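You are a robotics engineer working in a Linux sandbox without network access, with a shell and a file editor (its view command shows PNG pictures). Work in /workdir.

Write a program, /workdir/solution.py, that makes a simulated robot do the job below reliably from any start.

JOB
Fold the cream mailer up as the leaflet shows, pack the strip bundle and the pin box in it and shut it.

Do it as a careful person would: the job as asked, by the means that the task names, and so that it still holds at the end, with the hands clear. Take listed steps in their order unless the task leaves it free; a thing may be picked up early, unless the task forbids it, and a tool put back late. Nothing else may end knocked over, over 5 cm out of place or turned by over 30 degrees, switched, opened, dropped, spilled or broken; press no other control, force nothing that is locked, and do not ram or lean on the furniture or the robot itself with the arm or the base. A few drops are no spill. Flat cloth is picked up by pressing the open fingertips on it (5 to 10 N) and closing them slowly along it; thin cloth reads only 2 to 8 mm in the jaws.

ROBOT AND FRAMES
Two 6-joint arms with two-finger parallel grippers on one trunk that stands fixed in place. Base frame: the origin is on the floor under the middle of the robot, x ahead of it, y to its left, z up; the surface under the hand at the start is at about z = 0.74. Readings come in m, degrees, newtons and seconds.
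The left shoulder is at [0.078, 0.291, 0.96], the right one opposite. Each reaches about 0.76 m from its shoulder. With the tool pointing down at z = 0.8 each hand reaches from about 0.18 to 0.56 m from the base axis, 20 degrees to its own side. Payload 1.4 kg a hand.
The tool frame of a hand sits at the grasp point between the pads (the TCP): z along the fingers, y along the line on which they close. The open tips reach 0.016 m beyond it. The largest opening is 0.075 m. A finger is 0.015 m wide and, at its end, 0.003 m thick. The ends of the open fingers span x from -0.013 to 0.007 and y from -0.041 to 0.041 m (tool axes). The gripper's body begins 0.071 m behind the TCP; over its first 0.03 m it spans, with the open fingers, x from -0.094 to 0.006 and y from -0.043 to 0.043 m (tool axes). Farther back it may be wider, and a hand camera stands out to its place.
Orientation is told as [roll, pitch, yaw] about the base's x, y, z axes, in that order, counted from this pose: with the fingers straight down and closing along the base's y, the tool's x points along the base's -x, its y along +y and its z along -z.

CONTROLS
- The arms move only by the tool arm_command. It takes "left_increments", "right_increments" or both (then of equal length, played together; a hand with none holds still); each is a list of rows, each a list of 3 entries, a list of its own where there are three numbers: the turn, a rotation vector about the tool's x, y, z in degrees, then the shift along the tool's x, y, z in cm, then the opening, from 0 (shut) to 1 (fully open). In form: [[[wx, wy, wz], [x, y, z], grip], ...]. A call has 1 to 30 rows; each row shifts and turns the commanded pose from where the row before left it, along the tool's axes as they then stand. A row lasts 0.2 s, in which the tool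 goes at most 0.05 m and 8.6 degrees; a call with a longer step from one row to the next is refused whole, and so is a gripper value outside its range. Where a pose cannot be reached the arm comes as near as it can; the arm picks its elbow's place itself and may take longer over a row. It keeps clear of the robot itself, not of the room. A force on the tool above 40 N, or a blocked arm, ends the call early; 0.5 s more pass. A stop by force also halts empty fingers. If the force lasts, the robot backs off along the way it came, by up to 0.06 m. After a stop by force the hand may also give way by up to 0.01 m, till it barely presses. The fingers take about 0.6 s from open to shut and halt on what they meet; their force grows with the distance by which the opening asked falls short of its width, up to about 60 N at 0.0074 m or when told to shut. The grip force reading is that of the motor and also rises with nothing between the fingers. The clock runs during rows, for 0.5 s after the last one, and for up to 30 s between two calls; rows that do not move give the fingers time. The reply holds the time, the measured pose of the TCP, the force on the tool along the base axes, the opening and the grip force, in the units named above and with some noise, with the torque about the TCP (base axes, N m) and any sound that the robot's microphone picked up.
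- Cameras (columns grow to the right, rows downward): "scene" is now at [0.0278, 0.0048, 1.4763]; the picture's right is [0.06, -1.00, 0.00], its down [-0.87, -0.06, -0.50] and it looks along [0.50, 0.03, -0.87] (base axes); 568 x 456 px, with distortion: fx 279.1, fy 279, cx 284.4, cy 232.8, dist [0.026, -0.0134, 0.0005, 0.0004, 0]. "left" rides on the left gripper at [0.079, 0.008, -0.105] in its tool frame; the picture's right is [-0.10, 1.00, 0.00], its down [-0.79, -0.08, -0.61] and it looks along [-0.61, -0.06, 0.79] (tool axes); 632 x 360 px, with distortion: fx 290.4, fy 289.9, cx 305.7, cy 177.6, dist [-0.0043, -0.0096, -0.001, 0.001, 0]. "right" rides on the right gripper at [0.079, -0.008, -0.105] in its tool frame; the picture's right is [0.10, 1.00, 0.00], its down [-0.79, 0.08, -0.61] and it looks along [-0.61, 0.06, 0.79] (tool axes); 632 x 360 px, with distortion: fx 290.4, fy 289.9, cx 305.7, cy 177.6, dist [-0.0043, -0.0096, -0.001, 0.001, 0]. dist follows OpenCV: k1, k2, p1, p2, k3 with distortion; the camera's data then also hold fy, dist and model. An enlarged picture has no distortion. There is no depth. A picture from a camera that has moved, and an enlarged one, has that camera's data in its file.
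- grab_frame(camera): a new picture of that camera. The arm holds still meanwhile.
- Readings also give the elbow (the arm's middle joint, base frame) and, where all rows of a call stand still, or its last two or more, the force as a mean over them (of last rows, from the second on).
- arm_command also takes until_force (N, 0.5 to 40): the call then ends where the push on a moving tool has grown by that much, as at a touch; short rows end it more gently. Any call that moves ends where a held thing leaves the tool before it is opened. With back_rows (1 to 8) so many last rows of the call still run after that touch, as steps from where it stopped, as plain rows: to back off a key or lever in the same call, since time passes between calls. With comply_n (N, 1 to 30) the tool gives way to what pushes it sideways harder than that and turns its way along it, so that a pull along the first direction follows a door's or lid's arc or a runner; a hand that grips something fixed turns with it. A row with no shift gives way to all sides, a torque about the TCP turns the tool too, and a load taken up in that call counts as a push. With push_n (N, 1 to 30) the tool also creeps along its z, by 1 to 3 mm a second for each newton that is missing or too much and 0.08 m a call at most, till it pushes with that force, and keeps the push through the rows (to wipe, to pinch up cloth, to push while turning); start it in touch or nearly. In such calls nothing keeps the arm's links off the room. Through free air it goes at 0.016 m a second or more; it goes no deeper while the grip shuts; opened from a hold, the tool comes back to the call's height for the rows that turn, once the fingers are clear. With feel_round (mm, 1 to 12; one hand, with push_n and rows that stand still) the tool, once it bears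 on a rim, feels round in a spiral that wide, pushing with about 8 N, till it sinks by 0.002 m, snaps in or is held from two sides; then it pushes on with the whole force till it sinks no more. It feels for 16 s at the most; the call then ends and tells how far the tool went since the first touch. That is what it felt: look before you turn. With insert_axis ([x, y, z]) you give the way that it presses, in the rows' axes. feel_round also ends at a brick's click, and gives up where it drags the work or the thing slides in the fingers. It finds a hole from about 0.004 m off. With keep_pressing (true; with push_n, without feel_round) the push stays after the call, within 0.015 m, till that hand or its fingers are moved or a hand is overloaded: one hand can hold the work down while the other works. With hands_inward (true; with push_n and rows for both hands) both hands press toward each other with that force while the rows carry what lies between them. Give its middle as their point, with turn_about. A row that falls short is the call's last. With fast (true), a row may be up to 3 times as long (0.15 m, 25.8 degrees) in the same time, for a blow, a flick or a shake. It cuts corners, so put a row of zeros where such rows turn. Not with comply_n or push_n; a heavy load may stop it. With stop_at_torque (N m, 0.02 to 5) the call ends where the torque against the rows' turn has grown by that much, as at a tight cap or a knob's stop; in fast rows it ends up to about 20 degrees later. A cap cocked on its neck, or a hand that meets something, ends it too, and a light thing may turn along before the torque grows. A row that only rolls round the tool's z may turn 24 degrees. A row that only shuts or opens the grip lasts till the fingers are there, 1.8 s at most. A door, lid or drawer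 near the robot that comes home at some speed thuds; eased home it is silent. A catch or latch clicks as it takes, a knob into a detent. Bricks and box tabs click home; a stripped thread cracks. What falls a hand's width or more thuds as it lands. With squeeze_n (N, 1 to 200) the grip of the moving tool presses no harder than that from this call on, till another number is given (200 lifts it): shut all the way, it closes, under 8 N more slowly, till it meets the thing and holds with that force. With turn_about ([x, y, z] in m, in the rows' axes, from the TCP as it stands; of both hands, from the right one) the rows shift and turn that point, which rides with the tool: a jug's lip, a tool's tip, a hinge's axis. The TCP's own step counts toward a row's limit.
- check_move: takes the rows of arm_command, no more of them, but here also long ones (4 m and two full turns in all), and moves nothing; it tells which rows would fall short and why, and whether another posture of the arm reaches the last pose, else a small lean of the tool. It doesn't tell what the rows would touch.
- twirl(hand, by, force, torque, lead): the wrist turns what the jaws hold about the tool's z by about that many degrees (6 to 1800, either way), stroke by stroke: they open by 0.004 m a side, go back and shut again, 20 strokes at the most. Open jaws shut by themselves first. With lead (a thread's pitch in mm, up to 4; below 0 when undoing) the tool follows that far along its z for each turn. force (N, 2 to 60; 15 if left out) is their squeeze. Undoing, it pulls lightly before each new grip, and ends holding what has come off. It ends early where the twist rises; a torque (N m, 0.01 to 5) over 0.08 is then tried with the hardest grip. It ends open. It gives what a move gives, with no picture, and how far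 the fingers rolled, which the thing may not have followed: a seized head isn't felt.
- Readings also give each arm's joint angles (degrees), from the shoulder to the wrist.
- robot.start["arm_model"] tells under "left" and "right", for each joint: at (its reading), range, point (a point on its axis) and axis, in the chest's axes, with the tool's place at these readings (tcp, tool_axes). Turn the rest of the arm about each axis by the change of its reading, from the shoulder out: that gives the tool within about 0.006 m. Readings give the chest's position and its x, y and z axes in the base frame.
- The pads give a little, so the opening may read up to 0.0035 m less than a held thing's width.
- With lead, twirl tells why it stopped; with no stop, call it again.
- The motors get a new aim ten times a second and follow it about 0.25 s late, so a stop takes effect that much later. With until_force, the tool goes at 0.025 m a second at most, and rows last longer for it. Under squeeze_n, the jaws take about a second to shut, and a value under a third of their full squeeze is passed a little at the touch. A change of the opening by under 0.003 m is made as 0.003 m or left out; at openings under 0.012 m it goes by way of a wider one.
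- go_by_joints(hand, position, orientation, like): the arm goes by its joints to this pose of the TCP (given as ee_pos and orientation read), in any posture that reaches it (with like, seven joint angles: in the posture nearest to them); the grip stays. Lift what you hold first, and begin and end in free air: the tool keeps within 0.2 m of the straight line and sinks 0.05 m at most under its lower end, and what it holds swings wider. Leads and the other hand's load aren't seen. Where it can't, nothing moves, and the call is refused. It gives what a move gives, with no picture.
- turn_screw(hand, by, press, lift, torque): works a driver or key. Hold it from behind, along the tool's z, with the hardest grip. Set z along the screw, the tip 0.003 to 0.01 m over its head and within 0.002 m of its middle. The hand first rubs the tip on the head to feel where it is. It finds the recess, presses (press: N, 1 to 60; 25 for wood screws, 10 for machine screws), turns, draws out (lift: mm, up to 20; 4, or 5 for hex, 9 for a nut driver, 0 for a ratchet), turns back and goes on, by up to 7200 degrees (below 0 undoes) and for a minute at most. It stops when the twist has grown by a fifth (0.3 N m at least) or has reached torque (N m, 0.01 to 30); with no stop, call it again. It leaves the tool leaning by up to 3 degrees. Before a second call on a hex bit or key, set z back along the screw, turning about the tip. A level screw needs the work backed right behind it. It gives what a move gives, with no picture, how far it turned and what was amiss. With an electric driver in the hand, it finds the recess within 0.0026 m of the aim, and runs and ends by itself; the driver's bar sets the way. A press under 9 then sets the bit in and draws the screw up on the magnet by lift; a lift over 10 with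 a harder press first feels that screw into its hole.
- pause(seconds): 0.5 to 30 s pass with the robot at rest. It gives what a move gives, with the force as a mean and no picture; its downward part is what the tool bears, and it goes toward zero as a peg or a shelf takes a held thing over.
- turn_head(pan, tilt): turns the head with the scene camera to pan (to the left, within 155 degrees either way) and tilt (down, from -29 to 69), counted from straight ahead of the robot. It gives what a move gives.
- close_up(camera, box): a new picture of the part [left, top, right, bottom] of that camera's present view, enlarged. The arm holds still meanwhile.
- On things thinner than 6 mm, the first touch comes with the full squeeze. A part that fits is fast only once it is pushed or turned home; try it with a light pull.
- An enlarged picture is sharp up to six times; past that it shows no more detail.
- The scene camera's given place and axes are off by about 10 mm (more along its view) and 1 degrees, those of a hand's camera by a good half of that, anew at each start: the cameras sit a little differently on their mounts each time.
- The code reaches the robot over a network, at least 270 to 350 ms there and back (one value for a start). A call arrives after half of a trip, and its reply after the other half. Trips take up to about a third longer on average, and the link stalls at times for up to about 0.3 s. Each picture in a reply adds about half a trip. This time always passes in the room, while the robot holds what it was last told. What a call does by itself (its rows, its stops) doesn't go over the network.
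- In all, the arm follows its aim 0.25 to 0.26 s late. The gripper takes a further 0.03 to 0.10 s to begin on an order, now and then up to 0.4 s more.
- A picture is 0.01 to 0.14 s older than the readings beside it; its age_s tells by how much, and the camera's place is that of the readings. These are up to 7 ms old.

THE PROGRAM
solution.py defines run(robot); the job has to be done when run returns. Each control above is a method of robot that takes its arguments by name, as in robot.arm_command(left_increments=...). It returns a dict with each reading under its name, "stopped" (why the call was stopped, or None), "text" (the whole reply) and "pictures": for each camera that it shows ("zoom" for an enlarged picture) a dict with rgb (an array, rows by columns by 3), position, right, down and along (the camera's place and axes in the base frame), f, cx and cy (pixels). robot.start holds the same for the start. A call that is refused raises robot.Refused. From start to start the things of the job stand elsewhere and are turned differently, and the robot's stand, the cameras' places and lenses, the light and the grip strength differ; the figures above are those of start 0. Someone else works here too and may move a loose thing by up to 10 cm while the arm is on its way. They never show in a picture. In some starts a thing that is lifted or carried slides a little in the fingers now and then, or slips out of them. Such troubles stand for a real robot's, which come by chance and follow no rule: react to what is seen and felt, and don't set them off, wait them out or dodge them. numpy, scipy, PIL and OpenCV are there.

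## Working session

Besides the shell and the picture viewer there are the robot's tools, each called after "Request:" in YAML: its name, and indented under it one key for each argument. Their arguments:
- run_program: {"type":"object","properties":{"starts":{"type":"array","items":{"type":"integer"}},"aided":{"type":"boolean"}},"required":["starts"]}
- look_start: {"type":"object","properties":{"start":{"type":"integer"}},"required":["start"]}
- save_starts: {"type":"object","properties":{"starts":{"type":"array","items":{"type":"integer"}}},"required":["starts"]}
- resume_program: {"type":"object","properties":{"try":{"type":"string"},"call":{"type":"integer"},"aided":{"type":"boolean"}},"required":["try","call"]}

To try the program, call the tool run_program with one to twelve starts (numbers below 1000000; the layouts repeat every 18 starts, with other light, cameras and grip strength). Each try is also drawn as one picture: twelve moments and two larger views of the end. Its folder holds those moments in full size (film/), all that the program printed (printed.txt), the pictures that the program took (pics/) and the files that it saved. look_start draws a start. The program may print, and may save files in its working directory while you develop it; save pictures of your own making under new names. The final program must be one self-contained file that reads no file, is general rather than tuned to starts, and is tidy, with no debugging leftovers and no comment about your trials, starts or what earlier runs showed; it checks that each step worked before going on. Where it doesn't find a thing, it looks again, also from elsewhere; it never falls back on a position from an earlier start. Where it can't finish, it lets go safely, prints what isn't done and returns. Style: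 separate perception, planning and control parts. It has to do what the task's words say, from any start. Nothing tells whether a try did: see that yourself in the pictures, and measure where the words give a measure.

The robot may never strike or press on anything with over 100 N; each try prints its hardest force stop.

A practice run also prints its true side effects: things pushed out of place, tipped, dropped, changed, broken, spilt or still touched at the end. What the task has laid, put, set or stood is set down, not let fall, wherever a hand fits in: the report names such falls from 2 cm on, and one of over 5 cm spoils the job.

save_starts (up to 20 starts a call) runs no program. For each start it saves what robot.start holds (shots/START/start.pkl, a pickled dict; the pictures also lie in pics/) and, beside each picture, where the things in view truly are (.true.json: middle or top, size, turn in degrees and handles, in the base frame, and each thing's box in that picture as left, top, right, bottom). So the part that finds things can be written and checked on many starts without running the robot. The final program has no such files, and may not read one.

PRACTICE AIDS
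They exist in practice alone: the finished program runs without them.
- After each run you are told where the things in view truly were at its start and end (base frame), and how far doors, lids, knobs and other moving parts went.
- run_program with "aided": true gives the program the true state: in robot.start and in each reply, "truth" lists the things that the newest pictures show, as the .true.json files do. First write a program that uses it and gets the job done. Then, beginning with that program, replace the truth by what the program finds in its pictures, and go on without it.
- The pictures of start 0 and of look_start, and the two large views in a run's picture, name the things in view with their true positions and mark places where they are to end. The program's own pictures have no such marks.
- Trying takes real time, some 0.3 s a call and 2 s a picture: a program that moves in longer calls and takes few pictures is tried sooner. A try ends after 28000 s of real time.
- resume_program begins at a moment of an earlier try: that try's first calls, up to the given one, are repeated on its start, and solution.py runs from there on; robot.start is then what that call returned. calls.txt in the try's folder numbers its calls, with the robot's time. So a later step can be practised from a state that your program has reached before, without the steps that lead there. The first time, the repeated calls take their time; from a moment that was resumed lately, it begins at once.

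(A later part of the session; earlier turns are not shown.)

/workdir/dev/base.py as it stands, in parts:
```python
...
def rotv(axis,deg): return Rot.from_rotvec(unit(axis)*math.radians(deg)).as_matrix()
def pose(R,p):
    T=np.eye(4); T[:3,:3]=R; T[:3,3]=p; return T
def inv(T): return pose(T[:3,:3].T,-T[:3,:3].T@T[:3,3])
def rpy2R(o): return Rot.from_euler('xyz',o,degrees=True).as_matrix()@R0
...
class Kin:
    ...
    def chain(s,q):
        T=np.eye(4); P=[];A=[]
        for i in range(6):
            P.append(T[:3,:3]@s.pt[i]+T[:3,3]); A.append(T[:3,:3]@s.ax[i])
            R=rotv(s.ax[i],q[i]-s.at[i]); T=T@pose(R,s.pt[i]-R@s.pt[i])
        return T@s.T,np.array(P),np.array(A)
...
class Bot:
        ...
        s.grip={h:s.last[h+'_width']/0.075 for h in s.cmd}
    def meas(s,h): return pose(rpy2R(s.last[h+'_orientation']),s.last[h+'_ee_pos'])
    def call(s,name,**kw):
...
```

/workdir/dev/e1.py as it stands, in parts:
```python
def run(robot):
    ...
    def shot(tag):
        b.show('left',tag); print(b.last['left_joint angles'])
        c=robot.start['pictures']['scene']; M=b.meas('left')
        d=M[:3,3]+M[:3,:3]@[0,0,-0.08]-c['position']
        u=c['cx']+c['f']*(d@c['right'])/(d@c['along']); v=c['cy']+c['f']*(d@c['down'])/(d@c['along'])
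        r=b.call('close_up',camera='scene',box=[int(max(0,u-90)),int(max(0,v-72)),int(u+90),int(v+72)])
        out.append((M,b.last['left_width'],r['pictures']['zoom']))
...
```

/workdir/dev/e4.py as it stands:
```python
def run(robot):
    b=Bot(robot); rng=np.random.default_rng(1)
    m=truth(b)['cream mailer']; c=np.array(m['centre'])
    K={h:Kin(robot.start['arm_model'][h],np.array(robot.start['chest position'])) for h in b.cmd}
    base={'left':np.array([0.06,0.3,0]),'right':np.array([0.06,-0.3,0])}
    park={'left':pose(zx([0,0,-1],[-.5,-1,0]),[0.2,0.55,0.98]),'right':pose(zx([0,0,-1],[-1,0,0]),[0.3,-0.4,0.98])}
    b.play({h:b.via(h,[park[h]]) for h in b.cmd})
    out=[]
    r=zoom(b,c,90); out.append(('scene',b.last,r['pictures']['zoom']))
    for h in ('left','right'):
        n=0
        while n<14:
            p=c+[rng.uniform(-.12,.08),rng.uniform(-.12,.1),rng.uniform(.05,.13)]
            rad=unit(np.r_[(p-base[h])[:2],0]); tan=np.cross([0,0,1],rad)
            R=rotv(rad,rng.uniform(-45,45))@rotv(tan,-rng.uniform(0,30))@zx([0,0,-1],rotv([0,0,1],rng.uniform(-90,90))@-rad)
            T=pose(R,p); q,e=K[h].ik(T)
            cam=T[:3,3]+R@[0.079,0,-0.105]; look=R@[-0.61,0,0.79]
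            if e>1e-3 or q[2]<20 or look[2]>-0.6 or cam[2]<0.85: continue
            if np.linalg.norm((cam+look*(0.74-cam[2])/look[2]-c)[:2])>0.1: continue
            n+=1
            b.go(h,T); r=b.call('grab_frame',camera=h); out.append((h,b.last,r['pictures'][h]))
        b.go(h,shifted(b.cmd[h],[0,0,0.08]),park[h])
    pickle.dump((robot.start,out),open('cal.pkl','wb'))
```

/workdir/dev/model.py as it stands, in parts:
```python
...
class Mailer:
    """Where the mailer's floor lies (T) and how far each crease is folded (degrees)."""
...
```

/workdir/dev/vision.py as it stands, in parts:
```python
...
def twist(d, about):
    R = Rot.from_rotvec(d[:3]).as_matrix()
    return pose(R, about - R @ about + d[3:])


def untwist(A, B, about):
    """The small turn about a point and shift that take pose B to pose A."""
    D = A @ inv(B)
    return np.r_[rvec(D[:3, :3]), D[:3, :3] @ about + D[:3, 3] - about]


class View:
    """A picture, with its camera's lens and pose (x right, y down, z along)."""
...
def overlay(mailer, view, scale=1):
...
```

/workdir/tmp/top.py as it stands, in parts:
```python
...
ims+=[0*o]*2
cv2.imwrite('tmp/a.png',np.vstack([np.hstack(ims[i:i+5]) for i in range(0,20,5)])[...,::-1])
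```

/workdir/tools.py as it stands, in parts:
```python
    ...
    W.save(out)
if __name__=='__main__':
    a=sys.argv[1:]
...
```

Request:
run_program:
  starts: [10,12,13]
  aided: true

```text
start 10: the program ran to its end; ended at 96 s after 60 calls; force stops 0; side effects: none; picture: runs/011_start10/film.png
truly, at the start (base frame, m): cream mailer middle [0.317, 0.181, 0.741], turned -25.0 degrees; strip bundle middle [0.265, -0.171, 0.756], turned 105.0 degrees; cream mailer inside top [0.319, 0.184, 0.743], turned -25.0 degrees; pin box middle [0.352, -0.147, 0.756], turned 98.0 degrees; black order tray middle [0.309, -0.161, 0.745], turned 102.0 degrees; cream mailer back wall middle [0.354, 0.259, 0.741], turned to -0.0 degrees (shut 90.0, open 0.0); cream mailer right outer wall middle [0.428, 0.128, 0.741], turned to -0.0 degrees (shut 90.0, open 0.0); cream mailer front wall middle [0.281, 0.103, 0.741], turned to 0.0 degrees (shut 90.0, open 0.0); cream mailer right back ear middle [0.457, 0.208, 0.741], turned to 0.0 degrees (shut 90.0, open 0.0); cream mailer left outer wall middle [0.206, 0.233, 0.741], turned to -0.0 degrees (shut 90.0, open 0.0); cream mailer left back ear middle [0.249, 0.306, 0.741], turned to 0.0 degrees (shut 90.0, open 0.0); cream mailer right wall top middle [0.458, 0.114, 0.741], turned to 0.0 degrees (shut 90.0, open 0.0); cream mailer lid middle [0.39, 0.335, 0.741], turned to -0.0 degrees (shut 90.0, open 0.0); cream mailer right front ear middle [0.385, 0.055, 0.741], turned to -0.0 degrees (shut 90.0, open 0.0); cream mailer right lid wing middle [0.484, 0.291, 0.741], turned to 0.0 degrees (shut 90.0, open 0.0); cream mailer left front ear middle [0.177, 0.153, 0.741], turned to -0.0 degrees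 (shut 90.0, open 0.0)
truly, at the end (base frame, m): cream mailer middle [0.317, 0.181, 0.741], turned -25.0 degrees; strip bundle middle [0.265, -0.171, 0.756], turned 105.0 degrees; cream mailer inside top [0.319, 0.184, 0.743], turned -25.0 degrees; cream mailer left wall top middle [0.176, 0.247, 0.741], turned to -0.0 degrees (shut 90.0, open 0.0); cream mailer left inner wall middle [0.147, 0.261, 0.741], turned to 0.0 degrees (shut 90.0, open 0.0); cream mailer left outer wall middle [0.206, 0.233, 0.741], turned to -0.0 degrees (shut 90.0, open 0.0); cream mailer left front ear middle [0.177, 0.153, 0.741], turned to -0.0 degrees (shut 90.0, open 0.0); cream mailer back wall middle [0.354, 0.259, 0.741], turned to -0.0 degrees (shut 90.0, open 0.0); cream mailer left back ear middle [0.249, 0.306, 0.741], turned to 0.0 degrees (shut 90.0, open 0.0); cream mailer lid middle [0.39, 0.335, 0.741], turned to -0.0 degrees (shut 90.0, open 0.0); cream mailer right back ear middle [0.457, 0.208, 0.741], turned to 0.0 degrees (shut 90.0, open 0.0); cream mailer front wall middle [0.281, 0.103, 0.741], turned to 0.0 degrees (shut 90.0, open 0.0); cream mailer left lid wing middle [0.296, 0.38, 0.741], turned to 0.0 degrees (shut 90.0, open 0.0); cream mailer right outer wall middle [0.428, 0.128, 0.741], turned to -0.0 degrees (shut 90.0, open 0.0); cream mailer right lid wing middle [0.484, 0.291, 0.741], turned to 0.0 degrees (shut 90.0, open 0.0); cream mailer right wall top middle [0.458, 0.114, 0.741], turned to 0.0 degrees (shut 90.0, open 0.0)
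truly, parts that move: cream mailer back wall turns from 90 (shut) to 0 (open) degrees: -0 at the start, -0 to -0 on the way, -0 at the end; cream mailer right outer wall turns from 90 (shut) to 0 (open) degrees: -0 at the start, -0 to -0 on the way, -0 at the end; cream mailer front wall turns from 90 (shut) to 0 (open) degrees: 0 at the start, 0 to 0 on the way, 0 at the end; cream mailer right back ear turns from 90 (shut) to 0 (open) degrees: 0 at the start, 0 to 0 on the way, 0 at the end; cream mailer left outer wall turns from 90 (shut) to 0 (open) degrees: -0 at the start, -0 to -0 on the way, -0 at the end; cream mailer left back ear turns from 90 (shut) to 0 (open) degrees: 0 at the start, 0 to 0 on the way, 0 at the end; cream mailer right wall top turns from 90 (shut) to 0 (open) degrees: 0 at the start, 0 to 0 on the way, 0 at the end; cream mailer lid turns from 90 (shut) to 0 (open) degrees: -0 at the start, -0 to -0 on the way, -0 at the end
   # 21 left hand out of reach, approached as far as the arm can: row 11 (row 11: the arm would meet the robot's body; short by 0.005 m and 7.0 degrees)
   # 23 left hand out of reach, approached as far as the arm can: row 19 (row 19: joint 6 at its end (1 is at the shoulder); short by 0.004 m and 7.0 degrees)
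   # 31 left hand out of reach, approached as far as the arm can: row 10 (row 10: the arm would meet the robot's body; short by 0.015 m and 7.0 degrees)
   # 38 right hand out of reach, approached as far as the arm can: row 5 (row 5: joint 4 at its end (1 is at the shoulder); short by 0.005 m and 6.0 degrees)
   # 40 right hand out of reach, approached as far as the arm can: row 12 (row 12: joint 6 at its end (1 is at the shoulder); short by 0.003 m and 3.0 degrees)
   # 50 right hand out of reach, approached as far as the arm can: row 3 (row 3: the arm can't take that pose from this posture; short by 0.013 m and 2.0 degrees)
   # 52 right hand out of reach, approached as far as the arm can: row 1 (row 1: the arm can't take that pose from this posture; short by 0.004 m and 6.0 degrees)
   # 54 right hand out of reach, approached as far as the arm can: row 4 (row 4: joint 6 at its end (1 is at the shoulder); short by 0.006 m and 7.0 degrees)
   # 56 right hand out of reach, approached as far as the arm can: row 1 (row 1: joint 6 at its end (1 is at the shoulder); short by 0.007 m and 4.0 degrees)
   # 58 right hand out of reach, approached as far as the arm can: row 4 (row 4: the arm can't take that pose from this posture; short by 0.002 m and 6.0 degrees)
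   # 60 right hand out of reach, approached as far as the arm can: row 6 (row 6: joint 6 at its end (1 is at the shoulder); short by 0.013 m and 4.0 degrees)

start 12: the program ran to its end; ended at 104 s after 60 calls; force stops 0; side effects: none; picture: runs/011_start12/film.png
truly, at the start (base frame, m): cream mailer middle [0.396, 0.21, 0.741], turned 9.0 degrees; strip bundle middle [0.318, -0.092, 0.756], turned 101.0 degrees; cream mailer inside top [0.396, 0.214, 0.743], turned 9.0 degrees; pin box middle [0.406, -0.074, 0.756], turned 94.0 degrees; cream mailer left back ear middle [0.27, 0.276, 0.741], turned to 0.0 degrees (shut 90.0, open 0.0); cream mailer left outer wall middle [0.275, 0.191, 0.741], turned to -0.0 degrees (shut 90.0, open 0.0); cream mailer back wall middle [0.383, 0.295, 0.741], turned to -0.0 degrees (shut 90.0, open 0.0); cream mailer left wall top middle [0.242, 0.186, 0.741], turned to 0.0 degrees (shut 90.0, open 0.0); cream mailer left lid wing middle [0.267, 0.363, 0.741], turned to 0.0 degrees (shut 90.0, open 0.0); cream mailer left inner wall middle [0.21, 0.181, 0.741], turned to 0.0 degrees (shut 90.0, open 0.0); cream mailer lid middle [0.37, 0.378, 0.741], turned to -0.0 degrees (shut 90.0, open 0.0); cream mailer left front ear middle [0.296, 0.108, 0.741], turned to -0.0 degrees (shut 90.0, open 0.0); cream mailer front wall middle [0.41, 0.125, 0.741], turned to 0.0 degrees (shut 90.0, open 0.0); cream mailer right back ear middle [0.496, 0.311, 0.741], turned to 0.0 degrees (shut 90.0, open 0.0); cream mailer tuck flap middle [0.357, 0.458, 0.741], turned to -0.0 degrees (shut 90.0, open 0.0); cream mailer right lid wing middle [0.472, 0.395, 0.741], turned to 0.0 degrees (shut 90.0, open 0.0)
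truly, at the end (base frame, m): cream mailer middle [0.396, 0.21, 0.741], turned 9.0 degrees; strip bundle middle [0.318, -0.092, 0.756], turned 101.0 degrees; cream mailer inside top [0.396, 0.214, 0.743], turned 9.0 degrees; pin box middle [0.406, -0.074, 0.756], turned 94.0 degrees; cream mailer left front ear middle [0.296, 0.108, 0.741], turned to -0.0 degrees (shut 90.0, open 0.0); cream mailer left outer wall middle [0.275, 0.191, 0.741], turned to -0.0 degrees (shut 90.0, open 0.0); cream mailer left wall top middle [0.242, 0.186, 0.741], turned to 0.0 degrees (shut 90.0, open 0.0); cream mailer left inner wall middle [0.21, 0.181, 0.741], turned to 0.0 degrees (shut 90.0, open 0.0); cream mailer front wall middle [0.41, 0.125, 0.741], turned to 0.0 degrees (shut 90.0, open 0.0); cream mailer left back ear middle [0.27, 0.276, 0.741], turned to 0.0 degrees (shut 90.0, open 0.0); cream mailer back wall middle [0.383, 0.295, 0.741], turned to -0.0 degrees (shut 90.0, open 0.0); black order tray middle [0.362, -0.085, 0.745], turned 98.0 degrees; cream mailer right front ear middle [0.523, 0.144, 0.741], turned to -0.0 degrees (shut 90.0, open 0.0); cream mailer left lid wing middle [0.267, 0.363, 0.741], turned to 0.0 degrees (shut 90.0, open 0.0); cream mailer right outer wall middle [0.518, 0.229, 0.741], turned to -0.0 degrees (shut 90.0, open 0.0); cream mailer lid middle [0.37, 0.378, 0.741], turned to -0.0 degrees (shut 90.0, open 0.0)
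truly, parts that move: cream mailer left back ear turns from 90 (shut) to 0 (open) degrees: 0 at the start, 0 to 0 on the way, 0 at the end; cream mailer left outer wall turns from 90 (shut) to 0 (open) degrees: -0 at the start, -0 to -0 on the way, -0 at the end; cream mailer back wall turns from 90 (shut) to 0 (open) degrees: -0 at the start, -0 to -0 on the way, -0 at the end; cream mailer left wall top turns from 90 (shut) to 0 (open) degrees: 0 at the start, 0 to 0 on the way, 0 at the end; cream mailer left lid wing turns from 90 (shut) to 0 (open) degrees: 0 at the start, 0 to 0 on the way, 0 at the end; cream mailer left inner wall turns from 90 (shut) to 0 (open) degrees: 0 at the start, 0 to 0 on the way, 0 at the end; cream mailer lid turns from 90 (shut) to 0 (open) degrees: -0 at the start, -0 to -0 on the way, -0 at the end; cream mailer left front ear turns from 90 (shut) to 0 (open) degrees: -0 at the start, -0 to -0 on the way, -0 at the end
   # 36 right hand out of reach, approached as far as the arm can: row 3 (row 3: the arm can't take that pose from this posture; short by 0.005 m and 6.0 degrees)
   # 38 right hand out of reach, approached as far as the arm can: row 8 (row 8: joint 6 at its end (1 is at the shoulder); short by 0.003 m and 3.0 degrees)
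   # 40 right hand out of reach, approached as far as the arm can: row 4 (row 4: the arm can't take that pose from this posture; short by 0.015 m and 5.0 degrees)
   # 48 right hand out of reach, approached as far as the arm can: row 8 (row 8: the arm can't take that pose from this posture; short by 0.002 m and 6.0 degrees)
   # 52 right hand out of reach, approached as far as the arm can: row 8 (row 8: joint 6 at its end (1 is at the shoulder); short by 0.004 m and 7.0 degrees)
   # 54 right hand out of reach, approached as far as the arm can: row 1 (row 1: joint 6 at its end (1 is at the shoulder); short by 0.004 m and 6.0 degrees)
   # 56 right hand out of reach, approached as far as the arm can: row 1 (row 1: joint 6 at its end (1 is at the shoulder); short by 0.003 m and 7.0 degrees)
   # 58 right hand out of reach, approached as far as the arm can: row 9 (row 9: joint 4 at its end (1 is at the shoulder); short by 0.003 m and 5.0 degrees)
   # 60 right hand out of reach, approached as far as the arm can: row 1 (row 1: joint 4 at its end (1 is at the shoulder); short by 0.01 m and 0.0 degrees)

start 13: the program ran to its end; ended at 105 s after 60 calls; force stops 0; side effects: none; picture: runs/011_start13/film.png
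truly, at the start (base frame, m): cream mailer middle [0.359, 0.182, 0.741], turned -30.0 degrees; strip bundle middle [0.409, -0.133, 0.756], turned -95.0 degrees; cream mailer inside top [0.361, 0.185, 0.743], turned -30.0 degrees; pin box middle [0.319, -0.125, 0.756], turned -102.0 degrees; cream mailer left outer wall middle [0.253, 0.244, 0.741], turned to -0.0 degrees (shut 90.0, open 0.0); cream mailer back wall middle [0.403, 0.256, 0.741], turned to -0.0 degrees (shut 90.0, open 0.0); cream mailer left back ear middle [0.303, 0.313, 0.741], turned to 0.0 degrees (shut 90.0, open 0.0); cream mailer left wall top middle [0.225, 0.261, 0.741], turned to -0.0 degrees (shut 90.0, open 0.0); cream mailer front wall middle [0.316, 0.108, 0.741], turned to 0.0 degrees (shut 90.0, open 0.0); cream mailer left front ear middle [0.217, 0.167, 0.741], turned to -0.0 degrees (shut 90.0, open 0.0); cream mailer left inner wall middle [0.197, 0.277, 0.741], turned to 0.0 degrees (shut 90.0, open 0.0); cream mailer left lid wing middle [0.356, 0.382, 0.741], turned to 0.0 degrees (shut 90.0, open 0.0); cream mailer lid middle [0.445, 0.329, 0.741], turned to -0.0 degrees (shut 90.0, open 0.0); cream mailer right outer wall middle [0.465, 0.12, 0.741], turned to -0.0 degrees (shut 90.0, open 0.0); cream mailer right back ear middle [0.501, 0.197, 0.741], turned to 0.0 degrees (shut 90.0, open 0.0); cream mailer right front ear middle [0.416, 0.051, 0.741], turned to -0.0 degrees (shut 90.0, open 0.0)
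truly, at the end (base frame, m): cream mailer middle [0.352, 0.187, 0.741], turned -32.0 degrees; strip bundle middle [0.409, -0.133, 0.756], turned -95.0 degrees; cream mailer inside top [0.354, 0.19, 0.743], turned -32.0 degrees; pin box middle [0.319, -0.125, 0.756], turned -102.0 degrees; cream mailer front wall middle [0.306, 0.114, 0.742], turned to 0.0 degrees (shut 90.0, open 0.0); cream mailer right front ear middle [0.405, 0.054, 0.742], turned to 0.0 degrees (shut 90.0, open 0.0); cream mailer right outer wall middle [0.456, 0.122, 0.742], turned to 0.0 degrees (shut 90.0, open 0.0); cream mailer back wall middle [0.397, 0.26, 0.741], turned to -0.0 degrees (shut 90.0, open 0.0); cream mailer left front ear middle [0.209, 0.175, 0.742], turned to 0.0 degrees (shut 90.0, open 0.0); cream mailer left outer wall middle [0.247, 0.252, 0.742], turned to 0.0 degrees (shut 90.0, open 0.0); cream mailer right wall top middle [0.484, 0.105, 0.742], turned to -0.0 degrees (shut 90.0, open 0.0); cream mailer right back ear middle [0.494, 0.198, 0.742], turned to 0.0 degrees (shut 90.0, open 0.0); cream mailer left wall top middle [0.219, 0.269, 0.742], turned to -0.0 degrees (shut 90.0, open 0.0); cream mailer left back ear middle [0.299, 0.319, 0.742], turned to 0.0 degrees (shut 90.0, open 0.0); cream mailer right inner wall middle [0.511, 0.087, 0.742], turned to -0.0 degrees (shut 90.0, open 0.0); cream mailer left inner wall middle [0.192, 0.286, 0.742], turned to -0.0 degrees (shut 90.0, open 0.0)
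truly, parts that move: cream mailer left outer wall turns from 90 (shut) to 0 (open) degrees: -0 at the start, -0 to -0 on the way, 0 at the end; cream mailer back wall turns from 90 (shut) to 0 (open) degrees: -0 at the start, -0 to -0 on the way, -0 at the end; cream mailer left back ear turns from 90 (shut) to 0 (open) degrees: 0 at the start, 0 to 0 on the way, 0 at the end; cream mailer left wall top turns from 90 (shut) to 0 (open) degrees: -0 at the start, -0 to -0 on the way, -0 at the end; cream mailer front wall turns from 90 (shut) to 0 (open) degrees: 0 at the start, 0 to 0 on the way, 0 at the end; cream mailer left front ear turns from 90 (shut) to 0 (open) degrees: -0 at the start, -0 to -0 on the way, 0 at the end; cream mailer left inner wall turns from 90 (shut) to 0 (open) degrees: 0 at the start, 0 to 0 on the way, -0 at the end; cream mailer left lid wing turns from 90 (shut) to 0 (open) degrees: 0 at the start, 0 to 0 on the way, 0 at the end
   # 29 left hand out of reach, approached as far as the arm can: row 1 (row 1: the arm would meet the robot's body; short by 0.009 m and 4.0 degrees)
   # 31 left hand out of reach, approached as far as the arm can: row 29 (row 29: joint 4 at its end (1 is at the shoulder); short by 0.015 m and 6.0 degrees)
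   # 38 right hand out of reach, approached as far as the arm can: row 3 (row 3: the arm can't take that pose from this posture; short by 0.005 m and 6.0 degrees)
   # 40 right hand out of reach, approached as far as the arm can: row 11 (row 11: joint 6 at its end (1 is at the shoulder); short by 0.006 m and 7.0 degrees)
   # 48 right hand out of reach, approached as far as the arm can: row 3 (row 3: the arm can't take that pose from this posture; short by 0.029 m and 5.0 degrees)
   # 50 right hand out of reach, approached as far as the arm can: row 1 (row 1: the arm can't take that pose from this posture; short by 0.004 m and 6.0 degrees)
   # 52 right hand out of reach, approached as far as the arm can: row 4 (row 4: joint 6 at its end (1 is at the shoulder); short by 0.008 m and 7.0 degrees)
   # 54 right hand out of reach, approached as far as the arm can: row 4 (row 4: the arm can't take that pose from this posture; short by 0.001 m and 5.0 degrees)
   # 58 right hand out of reach, approached as far as the arm can: row 4 (row 4: joint 6 at its end (1 is at the shoulder); short by 0.011 m and 2.0 degrees)
   # 60 right hand out of reach, approached as far as the arm can: row 4 (row 4: joint 6 at its end (1 is at the shoulder); short by 0.021 m and 4.0 degrees)
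```

```bash
cd /workdir; ls runs
```

```text
002_start1
003_start7
004_start7
005_start7
006_start7
007_start7
008_start7
009_start7
010_start7
011_start10
011_start12
011_start13
```

```bash
cd /workdir && cat > tmp/cal.py <<'EOF'
for f in ('base','model','vision'): exec(open(f'/workdir/dev/{f}.py').read())
import sys,time
def darkmask(v):
    g=v.rgb.max(2); d=(g<75).astype(np.uint8); d=cv2.morphologyEx(d,cv2.MORPH_OPEN,np.ones((7,7),np.uint8)); v.hidden=cv2.dilate(d,np.ones((9,9),np.uint8))>0
def exact(things):
    th={t['name']:t for t in things}; m=th['cream mailer']; A=[];Bp=[]
    ref={'back wall':(0,86.1),'front wall':(0,-85.6),'outer wall':(122.9,0),'wall top':(155.6,0),'inner wall':(188.1,0),'back ear':(114.9,84.7),'front ear':(114.9,-84.6),'lid wing':(103.8,171.4),'lid':(0,170.5),'tuck flap':(0,251.5)}
    for n,t in th.items():
        if 'pivot' in t:
            k=n[13:]; s=-1 if k.startswith('left') else 1; k=k.replace('left ','').replace('right ',''); A.append([s*ref[k][0]/1000,ref[k][1]/1000]); Bp.append(t['centre'][:2])
    A=np.array(A);Bp=np.array(Bp); a=A-A.mean(0);bb=Bp-Bp.mean(0); yaw=np.arctan2(np.sum(a[:,0]*bb[:,1]-a[:,1]*bb[:,0]),np.sum(a*bb)); R=rotv([0,0,1],np.degrees(yaw))
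    return pose(R,np.r_[Bp.mean(0)-R[:2,:2]@A.mean(0),0.7415])
if __name__=='__main__':
  allr={}
  for s in (10,12,13):
    start,out=pickle.load(open(f'runs/011_start{s}/cal.pkl','rb'))
    m=Mailer(exact(start['truth'])); ims=[]; res=[]
    for h,last,pic in out:
        if s==13 and h=='right': m=Mailer(exact(last['truth']))
        v=View(pic); darkmask(v); v.prior=np.diag(np.r_[[0.06]*3,[0.015]*3]**2)
        best=None
        for tr in range(6):
            v.T=v.told.copy()
            if tr: v.T=twist(np.r_[np.random.randn(3)*0.04,np.random.randn(3)*0.004],v.T[:3,3])@v.T
            r=fit(m,[v],np.ones(6)*1e-6,{},reaches=(40,30,20,14,10,6,4,3,2,2))
            sc=r.support[0][0]/max(1,r.support[0][1])
            if best is None or sc>best[0]: best=(sc,v.T.copy(),r)
            if sc>0.7: break
        sc,v.T,r=best
        d=untwist(v.T,v.told,v.told[:3,3])
        if h!='scene':
            M=pose(rpy2R(last[h+'_orientation']),last[h+'_ee_pos']); 
            dt=untwist(v.T,v.told,M[:3,3])
            if s==12: print(s,h[0],r.support[0],'rot(base)',np.degrees(d[:3]).round(1),'tcp shift',(dt[3:]*1000).round(1),np.array(last[h+'_joint angles'])[[0,1,3,4,5,6]].round(0))
            if sc>0.55 and r.support[0][0]>50: res.append((h,np.array(last[h+'_joint angles'])[[0,1,3,4,5,6]],M,v.told,v.T,r.cov[-6:,-6:]))
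        else: print(s,'scene',r.support,np.degrees(d[:3]),d[3:]*1000)
        ims.append(cv2.resize(overlay(r,v),(474,270),interpolation=cv2.INTER_AREA))
    allr[s]=(start['arm_model'],start['chest position'],res); print(len(res))
    if s==12: cv2.imwrite('tmp/a.png',np.vstack([np.hstack(ims[i:i+3]) for i in (0,3,15)])[...,::-1])
  pickle.dump(allr,open('tmp/calres.pkl','wb'))
EOF
time python3 tmp/cal.py
```

```text
10 scene [(np.int64(313), 343)] [ 0.2385  0.2526 -0.6256] [12.8322 -5.3635 -7.5089]
28
12 scene [(np.int64(315), 315)] [ 0.1202  0.5379 -0.4799] [-2.286  -3.3454  1.1899]
12 l (np.int64(135), 137) rot(base) [ 1.3  4.4 -2.4] tcp shift [8.4 8.4 7.1] [  8.  19. 121.  36.  86. -16.]
12 l (np.int64(121), 125) rot(base) [ 1.2  3.8 -2.4] tcp shift [-1.5 17.2 -1.7] [ 10.  12. 131.  30.  67.  70.]
12 l (np.int64(79), 84) rot(base) [-0.5  2.4 -2. ] tcp shift [ 2.5  8.8 -0.6] [-10.  18. 140.  25.  48.  37.]
12 l (np.int64(115), 120) rot(base) [ 2.7  4.3 -2.5] tcp shift [8.1 3.6 4. ] [ 21.  32. 108.  34.  89. -60.]
12 l (np.int64(129), 129) rot(base) [ 3.3  5.2 -2.3] tcp shift [10.3  2.   3.6] [ 26.  24. 126.  23. 117. -50.]
12 l (np.int64(192), 193) rot(base) [-0.2  4.1 -2.8] tcp shift [-5.9  8.1  0.4] [ -6.  24. 118.  32.  71.  66.]
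12 l (np.int64(112), 114) rot(base) [ 3.4  5.3 -1.9] tcp shift [15.5  6.5  9.5] [ 33.  52.  80.  59. 125. -15.]
12 l (np.int64(112), 114) rot(base) [ 1.5  4.6 -2.7] tcp shift [5.5 8.9 5.2] [  6.  20. 128.  23.  86.  -6.]
12 l (np.int64(197), 199) rot(base) [ 3.1  4.4 -2.5] tcp shift [ 1.5 22.7  3. ] [ 32.   8. 129.  38.  95.  75.]
12 l (np.int64(115), 129) rot(base) [ 4.4  4.  -2.3] tcp shift [11.7  5.7  4.1] [ 41.  20. 133.  27. 111. -47.]
12 l (np.int64(149), 157) rot(base) [ 3.4  4.2 -2.8] tcp shift [-0.  23.1 -1. ] [ 29.   9. 141.  18.  92.  73.]
12 l (np.int64(146), 153) rot(base) [ 1.5  3.5 -2.7] tcp shift [ 8.6 -1.7  6. ] [ 14.  21. 121.  36.  79. -72.]
12 l (np.int64(165), 165) rot(base) [ 5.5  3.4 -2. ] tcp shift [12.5  2.1  1.7] [ 51.  24. 126.  35. 124. -61.]
12 l (np.int64(155), 161) rot(base) [ 6.   3.4 -2. ] tcp shift [13.2  3.8  2.6] [ 54.  24. 131.  30. 125. -51.]
12 r (np.int64(226), 233) rot(base) [ 0.4  5.3 -1.9] tcp shift [ -4.3 -11.8 -10.5] [60. 57. 53. 55. 88. -6.]
12 r (np.int64(149), 149) rot(base) [ 0.   4.6 -2. ] tcp shift [ 5.2 -8.6 -6.4] [55. 65. 48. 55. 78. 78.]
12 r (np.int64(197), 198) rot(base) [ 0.3  4.6 -2.1] tcp shift [ 5.  -6.6 -5.2] [55. 77. 19. 73. 79. 66.]
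12 r (np.int64(178), 183) rot(base) [-0.1  4.8 -1. ] tcp shift [  8.6 -13.   -9.8] [ 54.  47.  77.  29.  79. 117.]
12 r (np.int64(179), 179) rot(base) [ 0.2  4.4 -2. ] tcp shift [ 11.5 -12.3  -8.8] [ 55.  79.  18.  66.  84. 100.]
12 r (np.int64(122), 122) rot(base) [-0.2  5.   0.1] tcp shift [  8.2 -13.4  -7.7] [ 48.  62.  65.  13.  63. 112.]
12 r (np.int64(171), 179) rot(base) [-0.1  4.9 -1.8] tcp shift [ 12.3 -13.4  -6. ] [ 51.  62.  57.  41.  65. 109.]
12 r (np.int64(225), 228) rot(base) [ 0.2  5.1 -1.1] tcp shift [  9.  -10.2  -1.5] [ 43.  47.  90.  18.  50. 101.]
12 r (np.int64(224), 225) rot(base) [ 0.8  4.7 -3. ] tcp shift [ 7.8 -6.2  2.2] [45. 78. 18. 80. 56. 49.]
12 r (np.int64(140), 142) rot(base) [ 0.4  4.4 -3.6] tcp shift [10.7 -5.4  2.2] [46. 66. 63. 57. 52. 60.]
12 r (np.int64(117), 128) rot(base) [ 0.3  4.7 -1.4] tcp shift [  9.6 -12.9  -4.1] [ 45.  44. 108.   4.  57. 117.]
12 r (np.int64(117), 128) rot(base) [ 0.3  4.7 -1.3] tcp shift [  9.1 -12.8  -3.8] [ 45.  44. 108.   4.  57. 117.]
12 r (np.int64(115), 127) rot(base) [ 0.3  4.7 -1.3] tcp shift [  8.7 -12.2  -4. ] [ 45.  44. 108.   4.  57. 117.]
12 r (np.int64(191), 193) rot(base) [ 0.5  4.1 -3.8] tcp shift [ 9.3 -4.3 -2. ] [50. 77. 24. 86. 67. 60.]
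28
13 scene [(np.int64(349), 350)] [0.3198 0.2199 0.2458] [ -4.2986  -4.163  -10.1195]
28
real	0m5.835s
user	0m5.805s
sys	0m0.208s
```

View /workdir/tmp/a.png

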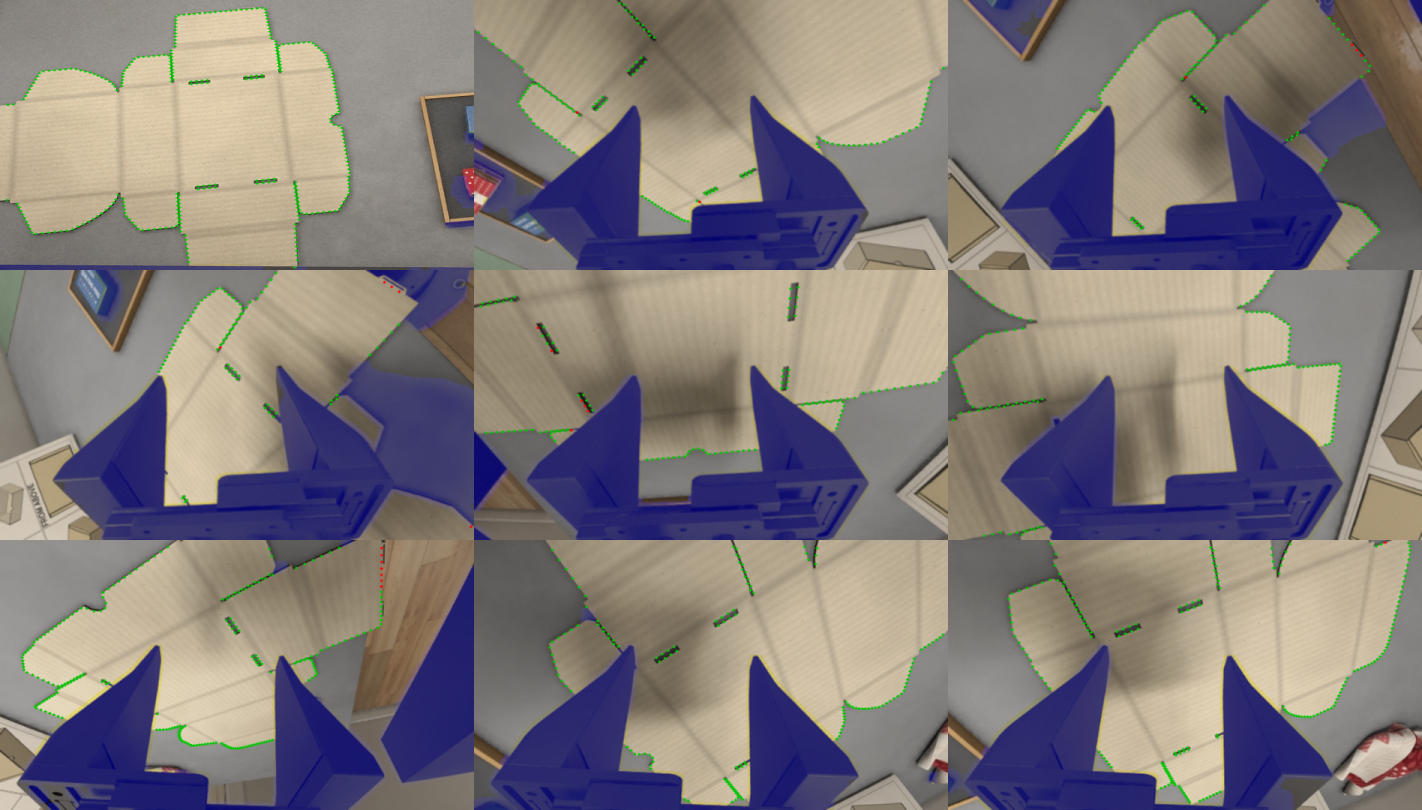

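```bash
cd /workdir && cat > tmp/cal2.py <<'EOF'
for f in ('base','model','vision'): exec(open(f'/workdir/dev/{f}.py').read())
from scipy.optimize import least_squares
allr=pickle.load(open('tmp/calres.pkl','rb'))
def grav(K,q):
    F,P,A=K.chain(q)
    com=[((P[1]+P[2])/2,1.2,2),((P[2]+P[3])/2,1.0,3),((P[3]+P[4])/2,0.45,4),(F[:3,3]+F[:3,:3]@[-.044,0,-.15],0.4,5),(F[:3,3]+F[:3,:3]@[-.035,0,-.09],0.65,6)]
    return np.array([sum(A[j]@np.cross(c-P[j],[0,0,-9.81*m]) for c,m,k in com if j<k) for j in range(6)])
for s,(am,chest,res) in allr.items():
  for h in ('left','right'):
    K=Kin(am[h],np.array(chest)); D=[r for r in res if r[0]==h]
    if s==13 and h=='left': D=D[:9]
    fe=np.array([untwist(K.chain(q)[0],M,M[:3,3]) for _,q,M,*_ in D]); 
    G=[grav(K,r[1]) for r in D]
    for mode in (0,1,2):
      def resid(x,raw=False):
        out=[]
        for (_,q,M,told,T,cov),g in zip(D,G):
            dq=x[:6]+(mode>0)*x[12:18]*g+(mode>1)*x[18:24]*np.tanh(g/0.1)
            Tt=K.chain(q+dq)[0]@inv(K.chain(q)[0])@told@pose(Rot.from_rotvec(np.radians(x[6:9])).as_matrix(),x[9:12]/1000)
            d=untwist(T,Tt,M[:3,3]); out.append(np.r_[np.degrees(d[:3]),d[3:]*1000])
        out=np.array(out)
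        if raw: return out
        return np.r_[(out/[.25,.25,.25,1,1,1]).ravel(),x/np.r_[[2]*6,[.6]*3,[5]*3,[.3]*3,[1]*3,[.5]*6]]
      x=least_squares(resid,np.zeros(24),loss='soft_l1',f_scale=2).x
      o=resid(x,True)
      print(s,h[0],mode,'rms',np.sqrt((o**2).mean(0)).round(2),'dq',x[:6].round(1),'cam',x[6:12].round(1),'c',x[12:18].round(2),'b',x[18:].round(1))
print(np.array(G).round(2)[:3], fe.std(0))
EOF
time python3 tmp/cal2.py
```

```text
10 l 0 rms [0.17 0.29 0.2  0.83 0.87 0.72] dq [ 0.  -0.4  1.  -2.1 -0.8 -1.6] cam [ 0.  -0.3 -0.1  0.9  0.1 -4.4] c [0. 0. 0. 0. 0. 0.] b [0. 0. 0. 0. 0. 0.]
10 l 1 rms [0.18 0.16 0.17 0.57 0.78 0.65] dq [ 0.1 -1.4  0.4 -1.8 -0.7 -1.5] cam [ 0.1 -0.4 -0.1  1.  -0.8 -3.3] c [0.   0.12 0.12 0.65 0.65 0.37] b [0. 0. 0. 0. 0. 0.]
10 l 2 rms [0.18 0.15 0.16 0.52 0.75 0.65] dq [ 0.1 -1.3  0.4 -1.8 -0.7 -1.5] cam [ 0.1 -0.4 -0.1  1.  -0.9 -3.2] c [0.   0.12 0.12 0.26 0.43 0.17] b [ 0.  -0.1  0.   0.1  0.   0.5]
10 r 0 rms [0.43 0.34 0.26 2.6  1.49 3.01] dq [-1.1  1.7 -1.4  2.8  0.7 -1.1] cam [ 0.3 -0.2 -0.3 -2.   0.3 -6.4] c [0. 0. 0. 0. 0. 0.] b [0. 0. 0. 0. 0. 0.]
10 r 1 rms [0.44 0.33 0.26 2.52 1.43 3.08] dq [-1.1  1.7 -0.7  2.7  0.9 -1.1] cam [ 0.4 -0.1 -0.3 -2.  -0.1 -6.1] c [-0.   -0.   -0.17  0.74 -0.5   0.25] b [0. 0. 0. 0. 0. 0.]
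10 r 2 rms [0.44 0.33 0.24 2.51 1.43 3.09] dq [-1.1  1.5 -0.7  2.5  0.9 -1. ] cam [ 0.5 -0.1 -0.3 -2.1 -0.2 -6.1] c [ 0.    0.   -0.17  0.77 -0.56  0.2 ] b [-0.   0.1 -0.   0.3  0.1  0.6]
12 l 0 rms [0.23 0.27 0.16 2.41 4.09 1.43] dq [-1.1  1.1 -4.5  8.   0.3 -3.6] cam [ 0.4  0.2  0.3  6.3  2.8 10.9] c [0. 0. 0. 0. 0. 0.] b [0. 0. 0. 0. 0. 0.]
12 l 1 rms [0.24 0.25 0.16 1.36 3.67 1.56] dq [-1.2  0.9 -2.5  7.9  0.4 -3.7] cam [ 0.3  0.1  0.2  6.3  2.4 11.5] c [-0.    0.03 -0.57  2.33 -0.81  0.18] b [0. 0. 0. 0. 0. 0.]
12 l 2 rms [0.25 0.25 0.15 1.39 3.63 1.58] dq [-1.2  0.9 -2.3  8.   0.4 -3.7] cam [ 0.2  0.1  0.2  6.3  2.3 11.5] c [ 0.    0.03 -0.59  2.07 -0.29  0.1 ] b [-0.   0.1 -0.1  0.1 -0.2  0.3]
12 r 0 rms [0.18 0.24 0.22 1.65 1.27 0.77] dq [-2.3  1.4  0.3  1.3 -4.2  0.6] cam [-0.6  0.2  0.1  5.2  0.8 -1.4] c [0. 0. 0. 0. 0. 0.] b [0. 0. 0. 0. 0. 0.]
12 r 1 rms [0.16 0.21 0.22 1.42 1.36 0.81] dq [-2.3  2.1 -0.5  1.  -4.3  0.6] cam [-0.5  0.1  0.   5.2  0.6 -1.6] c [ 0.   -0.07  0.2   0.14  0.75  0.04] b [0. 0. 0. 0. 0. 0.]
12 r 2 rms [0.17 0.21 0.22 1.41 1.36 0.76] dq [-2.3  2.  -0.5  1.  -4.4  0.6] cam [-0.5  0.1  0.   5.2  0.6 -1.5] c [ 0.   -0.07  0.2  -0.12  0.68  0.04] b [ 0.   0.1 -0.   0.1  0.   0.1]
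13 l 0 rms [0.17 0.32 0.2  1.32 1.16 0.96] dq [ 0.3 -1.1  2.4 -3.7 -0.5 -0.6] cam [  0.6   0.2   0.4  -3.8  -0.1 -13.7] c [0. 0. 0. 0. 0. 0.] b [0. 0. 0. 0. 0. 0.]
13 l 1 rms [0.23 0.2  0.17 0.67 1.14 0.63] dq [ 0.4 -2.5  1.8 -3.6 -0.5 -0.5] cam [  0.8   0.2   0.4  -3.3  -0.6 -12.6] c [0.   0.15 0.2  0.38 0.51 0.25] b [0. 0. 0. 0. 0. 0.]
13 l 2 rms [0.23 0.18 0.16 0.65 1.12 0.59] dq [ 0.4 -2.5  1.8 -3.5 -0.5 -0.5] cam [  0.8   0.3   0.4  -3.3  -0.8 -12.5] c [ 0.    0.16  0.16 -0.23  0.13  0.13] b [-0.  -0.1  0.1  0.2  0.1  0.3]
13 r 0 rms [0.12 0.1  0.21 1.56 0.8  0.52] dq [ 0.5  0.6  0.1 -0.4  1.9 -2.6] cam [ 0.2  0.4  0.3 -6.3 -0.6  4.4] c [0. 0. 0. 0. 0. 0.] b [0. 0. 0. 0. 0. 0.]
13 r 1 rms [0.07 0.12 0.22 1.48 0.82 0.31] dq [ 0.4  1.2 -0.4 -0.6  2.  -2.6] cam [ 0.3  0.4  0.3 -6.4 -0.5  3.9] c [ 0.   -0.04  0.05  0.47  0.06  0.17] b [0. 0. 0. 0. 0. 0.]
13 r 2 rms [0.07 0.11 0.21 1.48 0.83 0.3 ] dq [ 0.4  1.1 -0.4 -0.6  2.  -2.5] cam [ 0.3  0.4  0.3 -6.5 -0.6  3.9] c [ 0.   -0.04  0.05  0.51  0.02  0.15] b [ 0.   0.1 -0.  -0.   0.1  0.4]
[[ 0.   10.82  5.18  0.42  0.02 -0.  ]
 [ 0.   11.39  5.06  0.39  0.17 -0.01]
 [ 0.   12.18  5.16  0.24  0.16 -0.01]] [0.0009 0.0009 0.0006 0.0003 0.0003 0.0003]
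real	0m21.719s
user	0m21.788s
sys	0m0.046s
```

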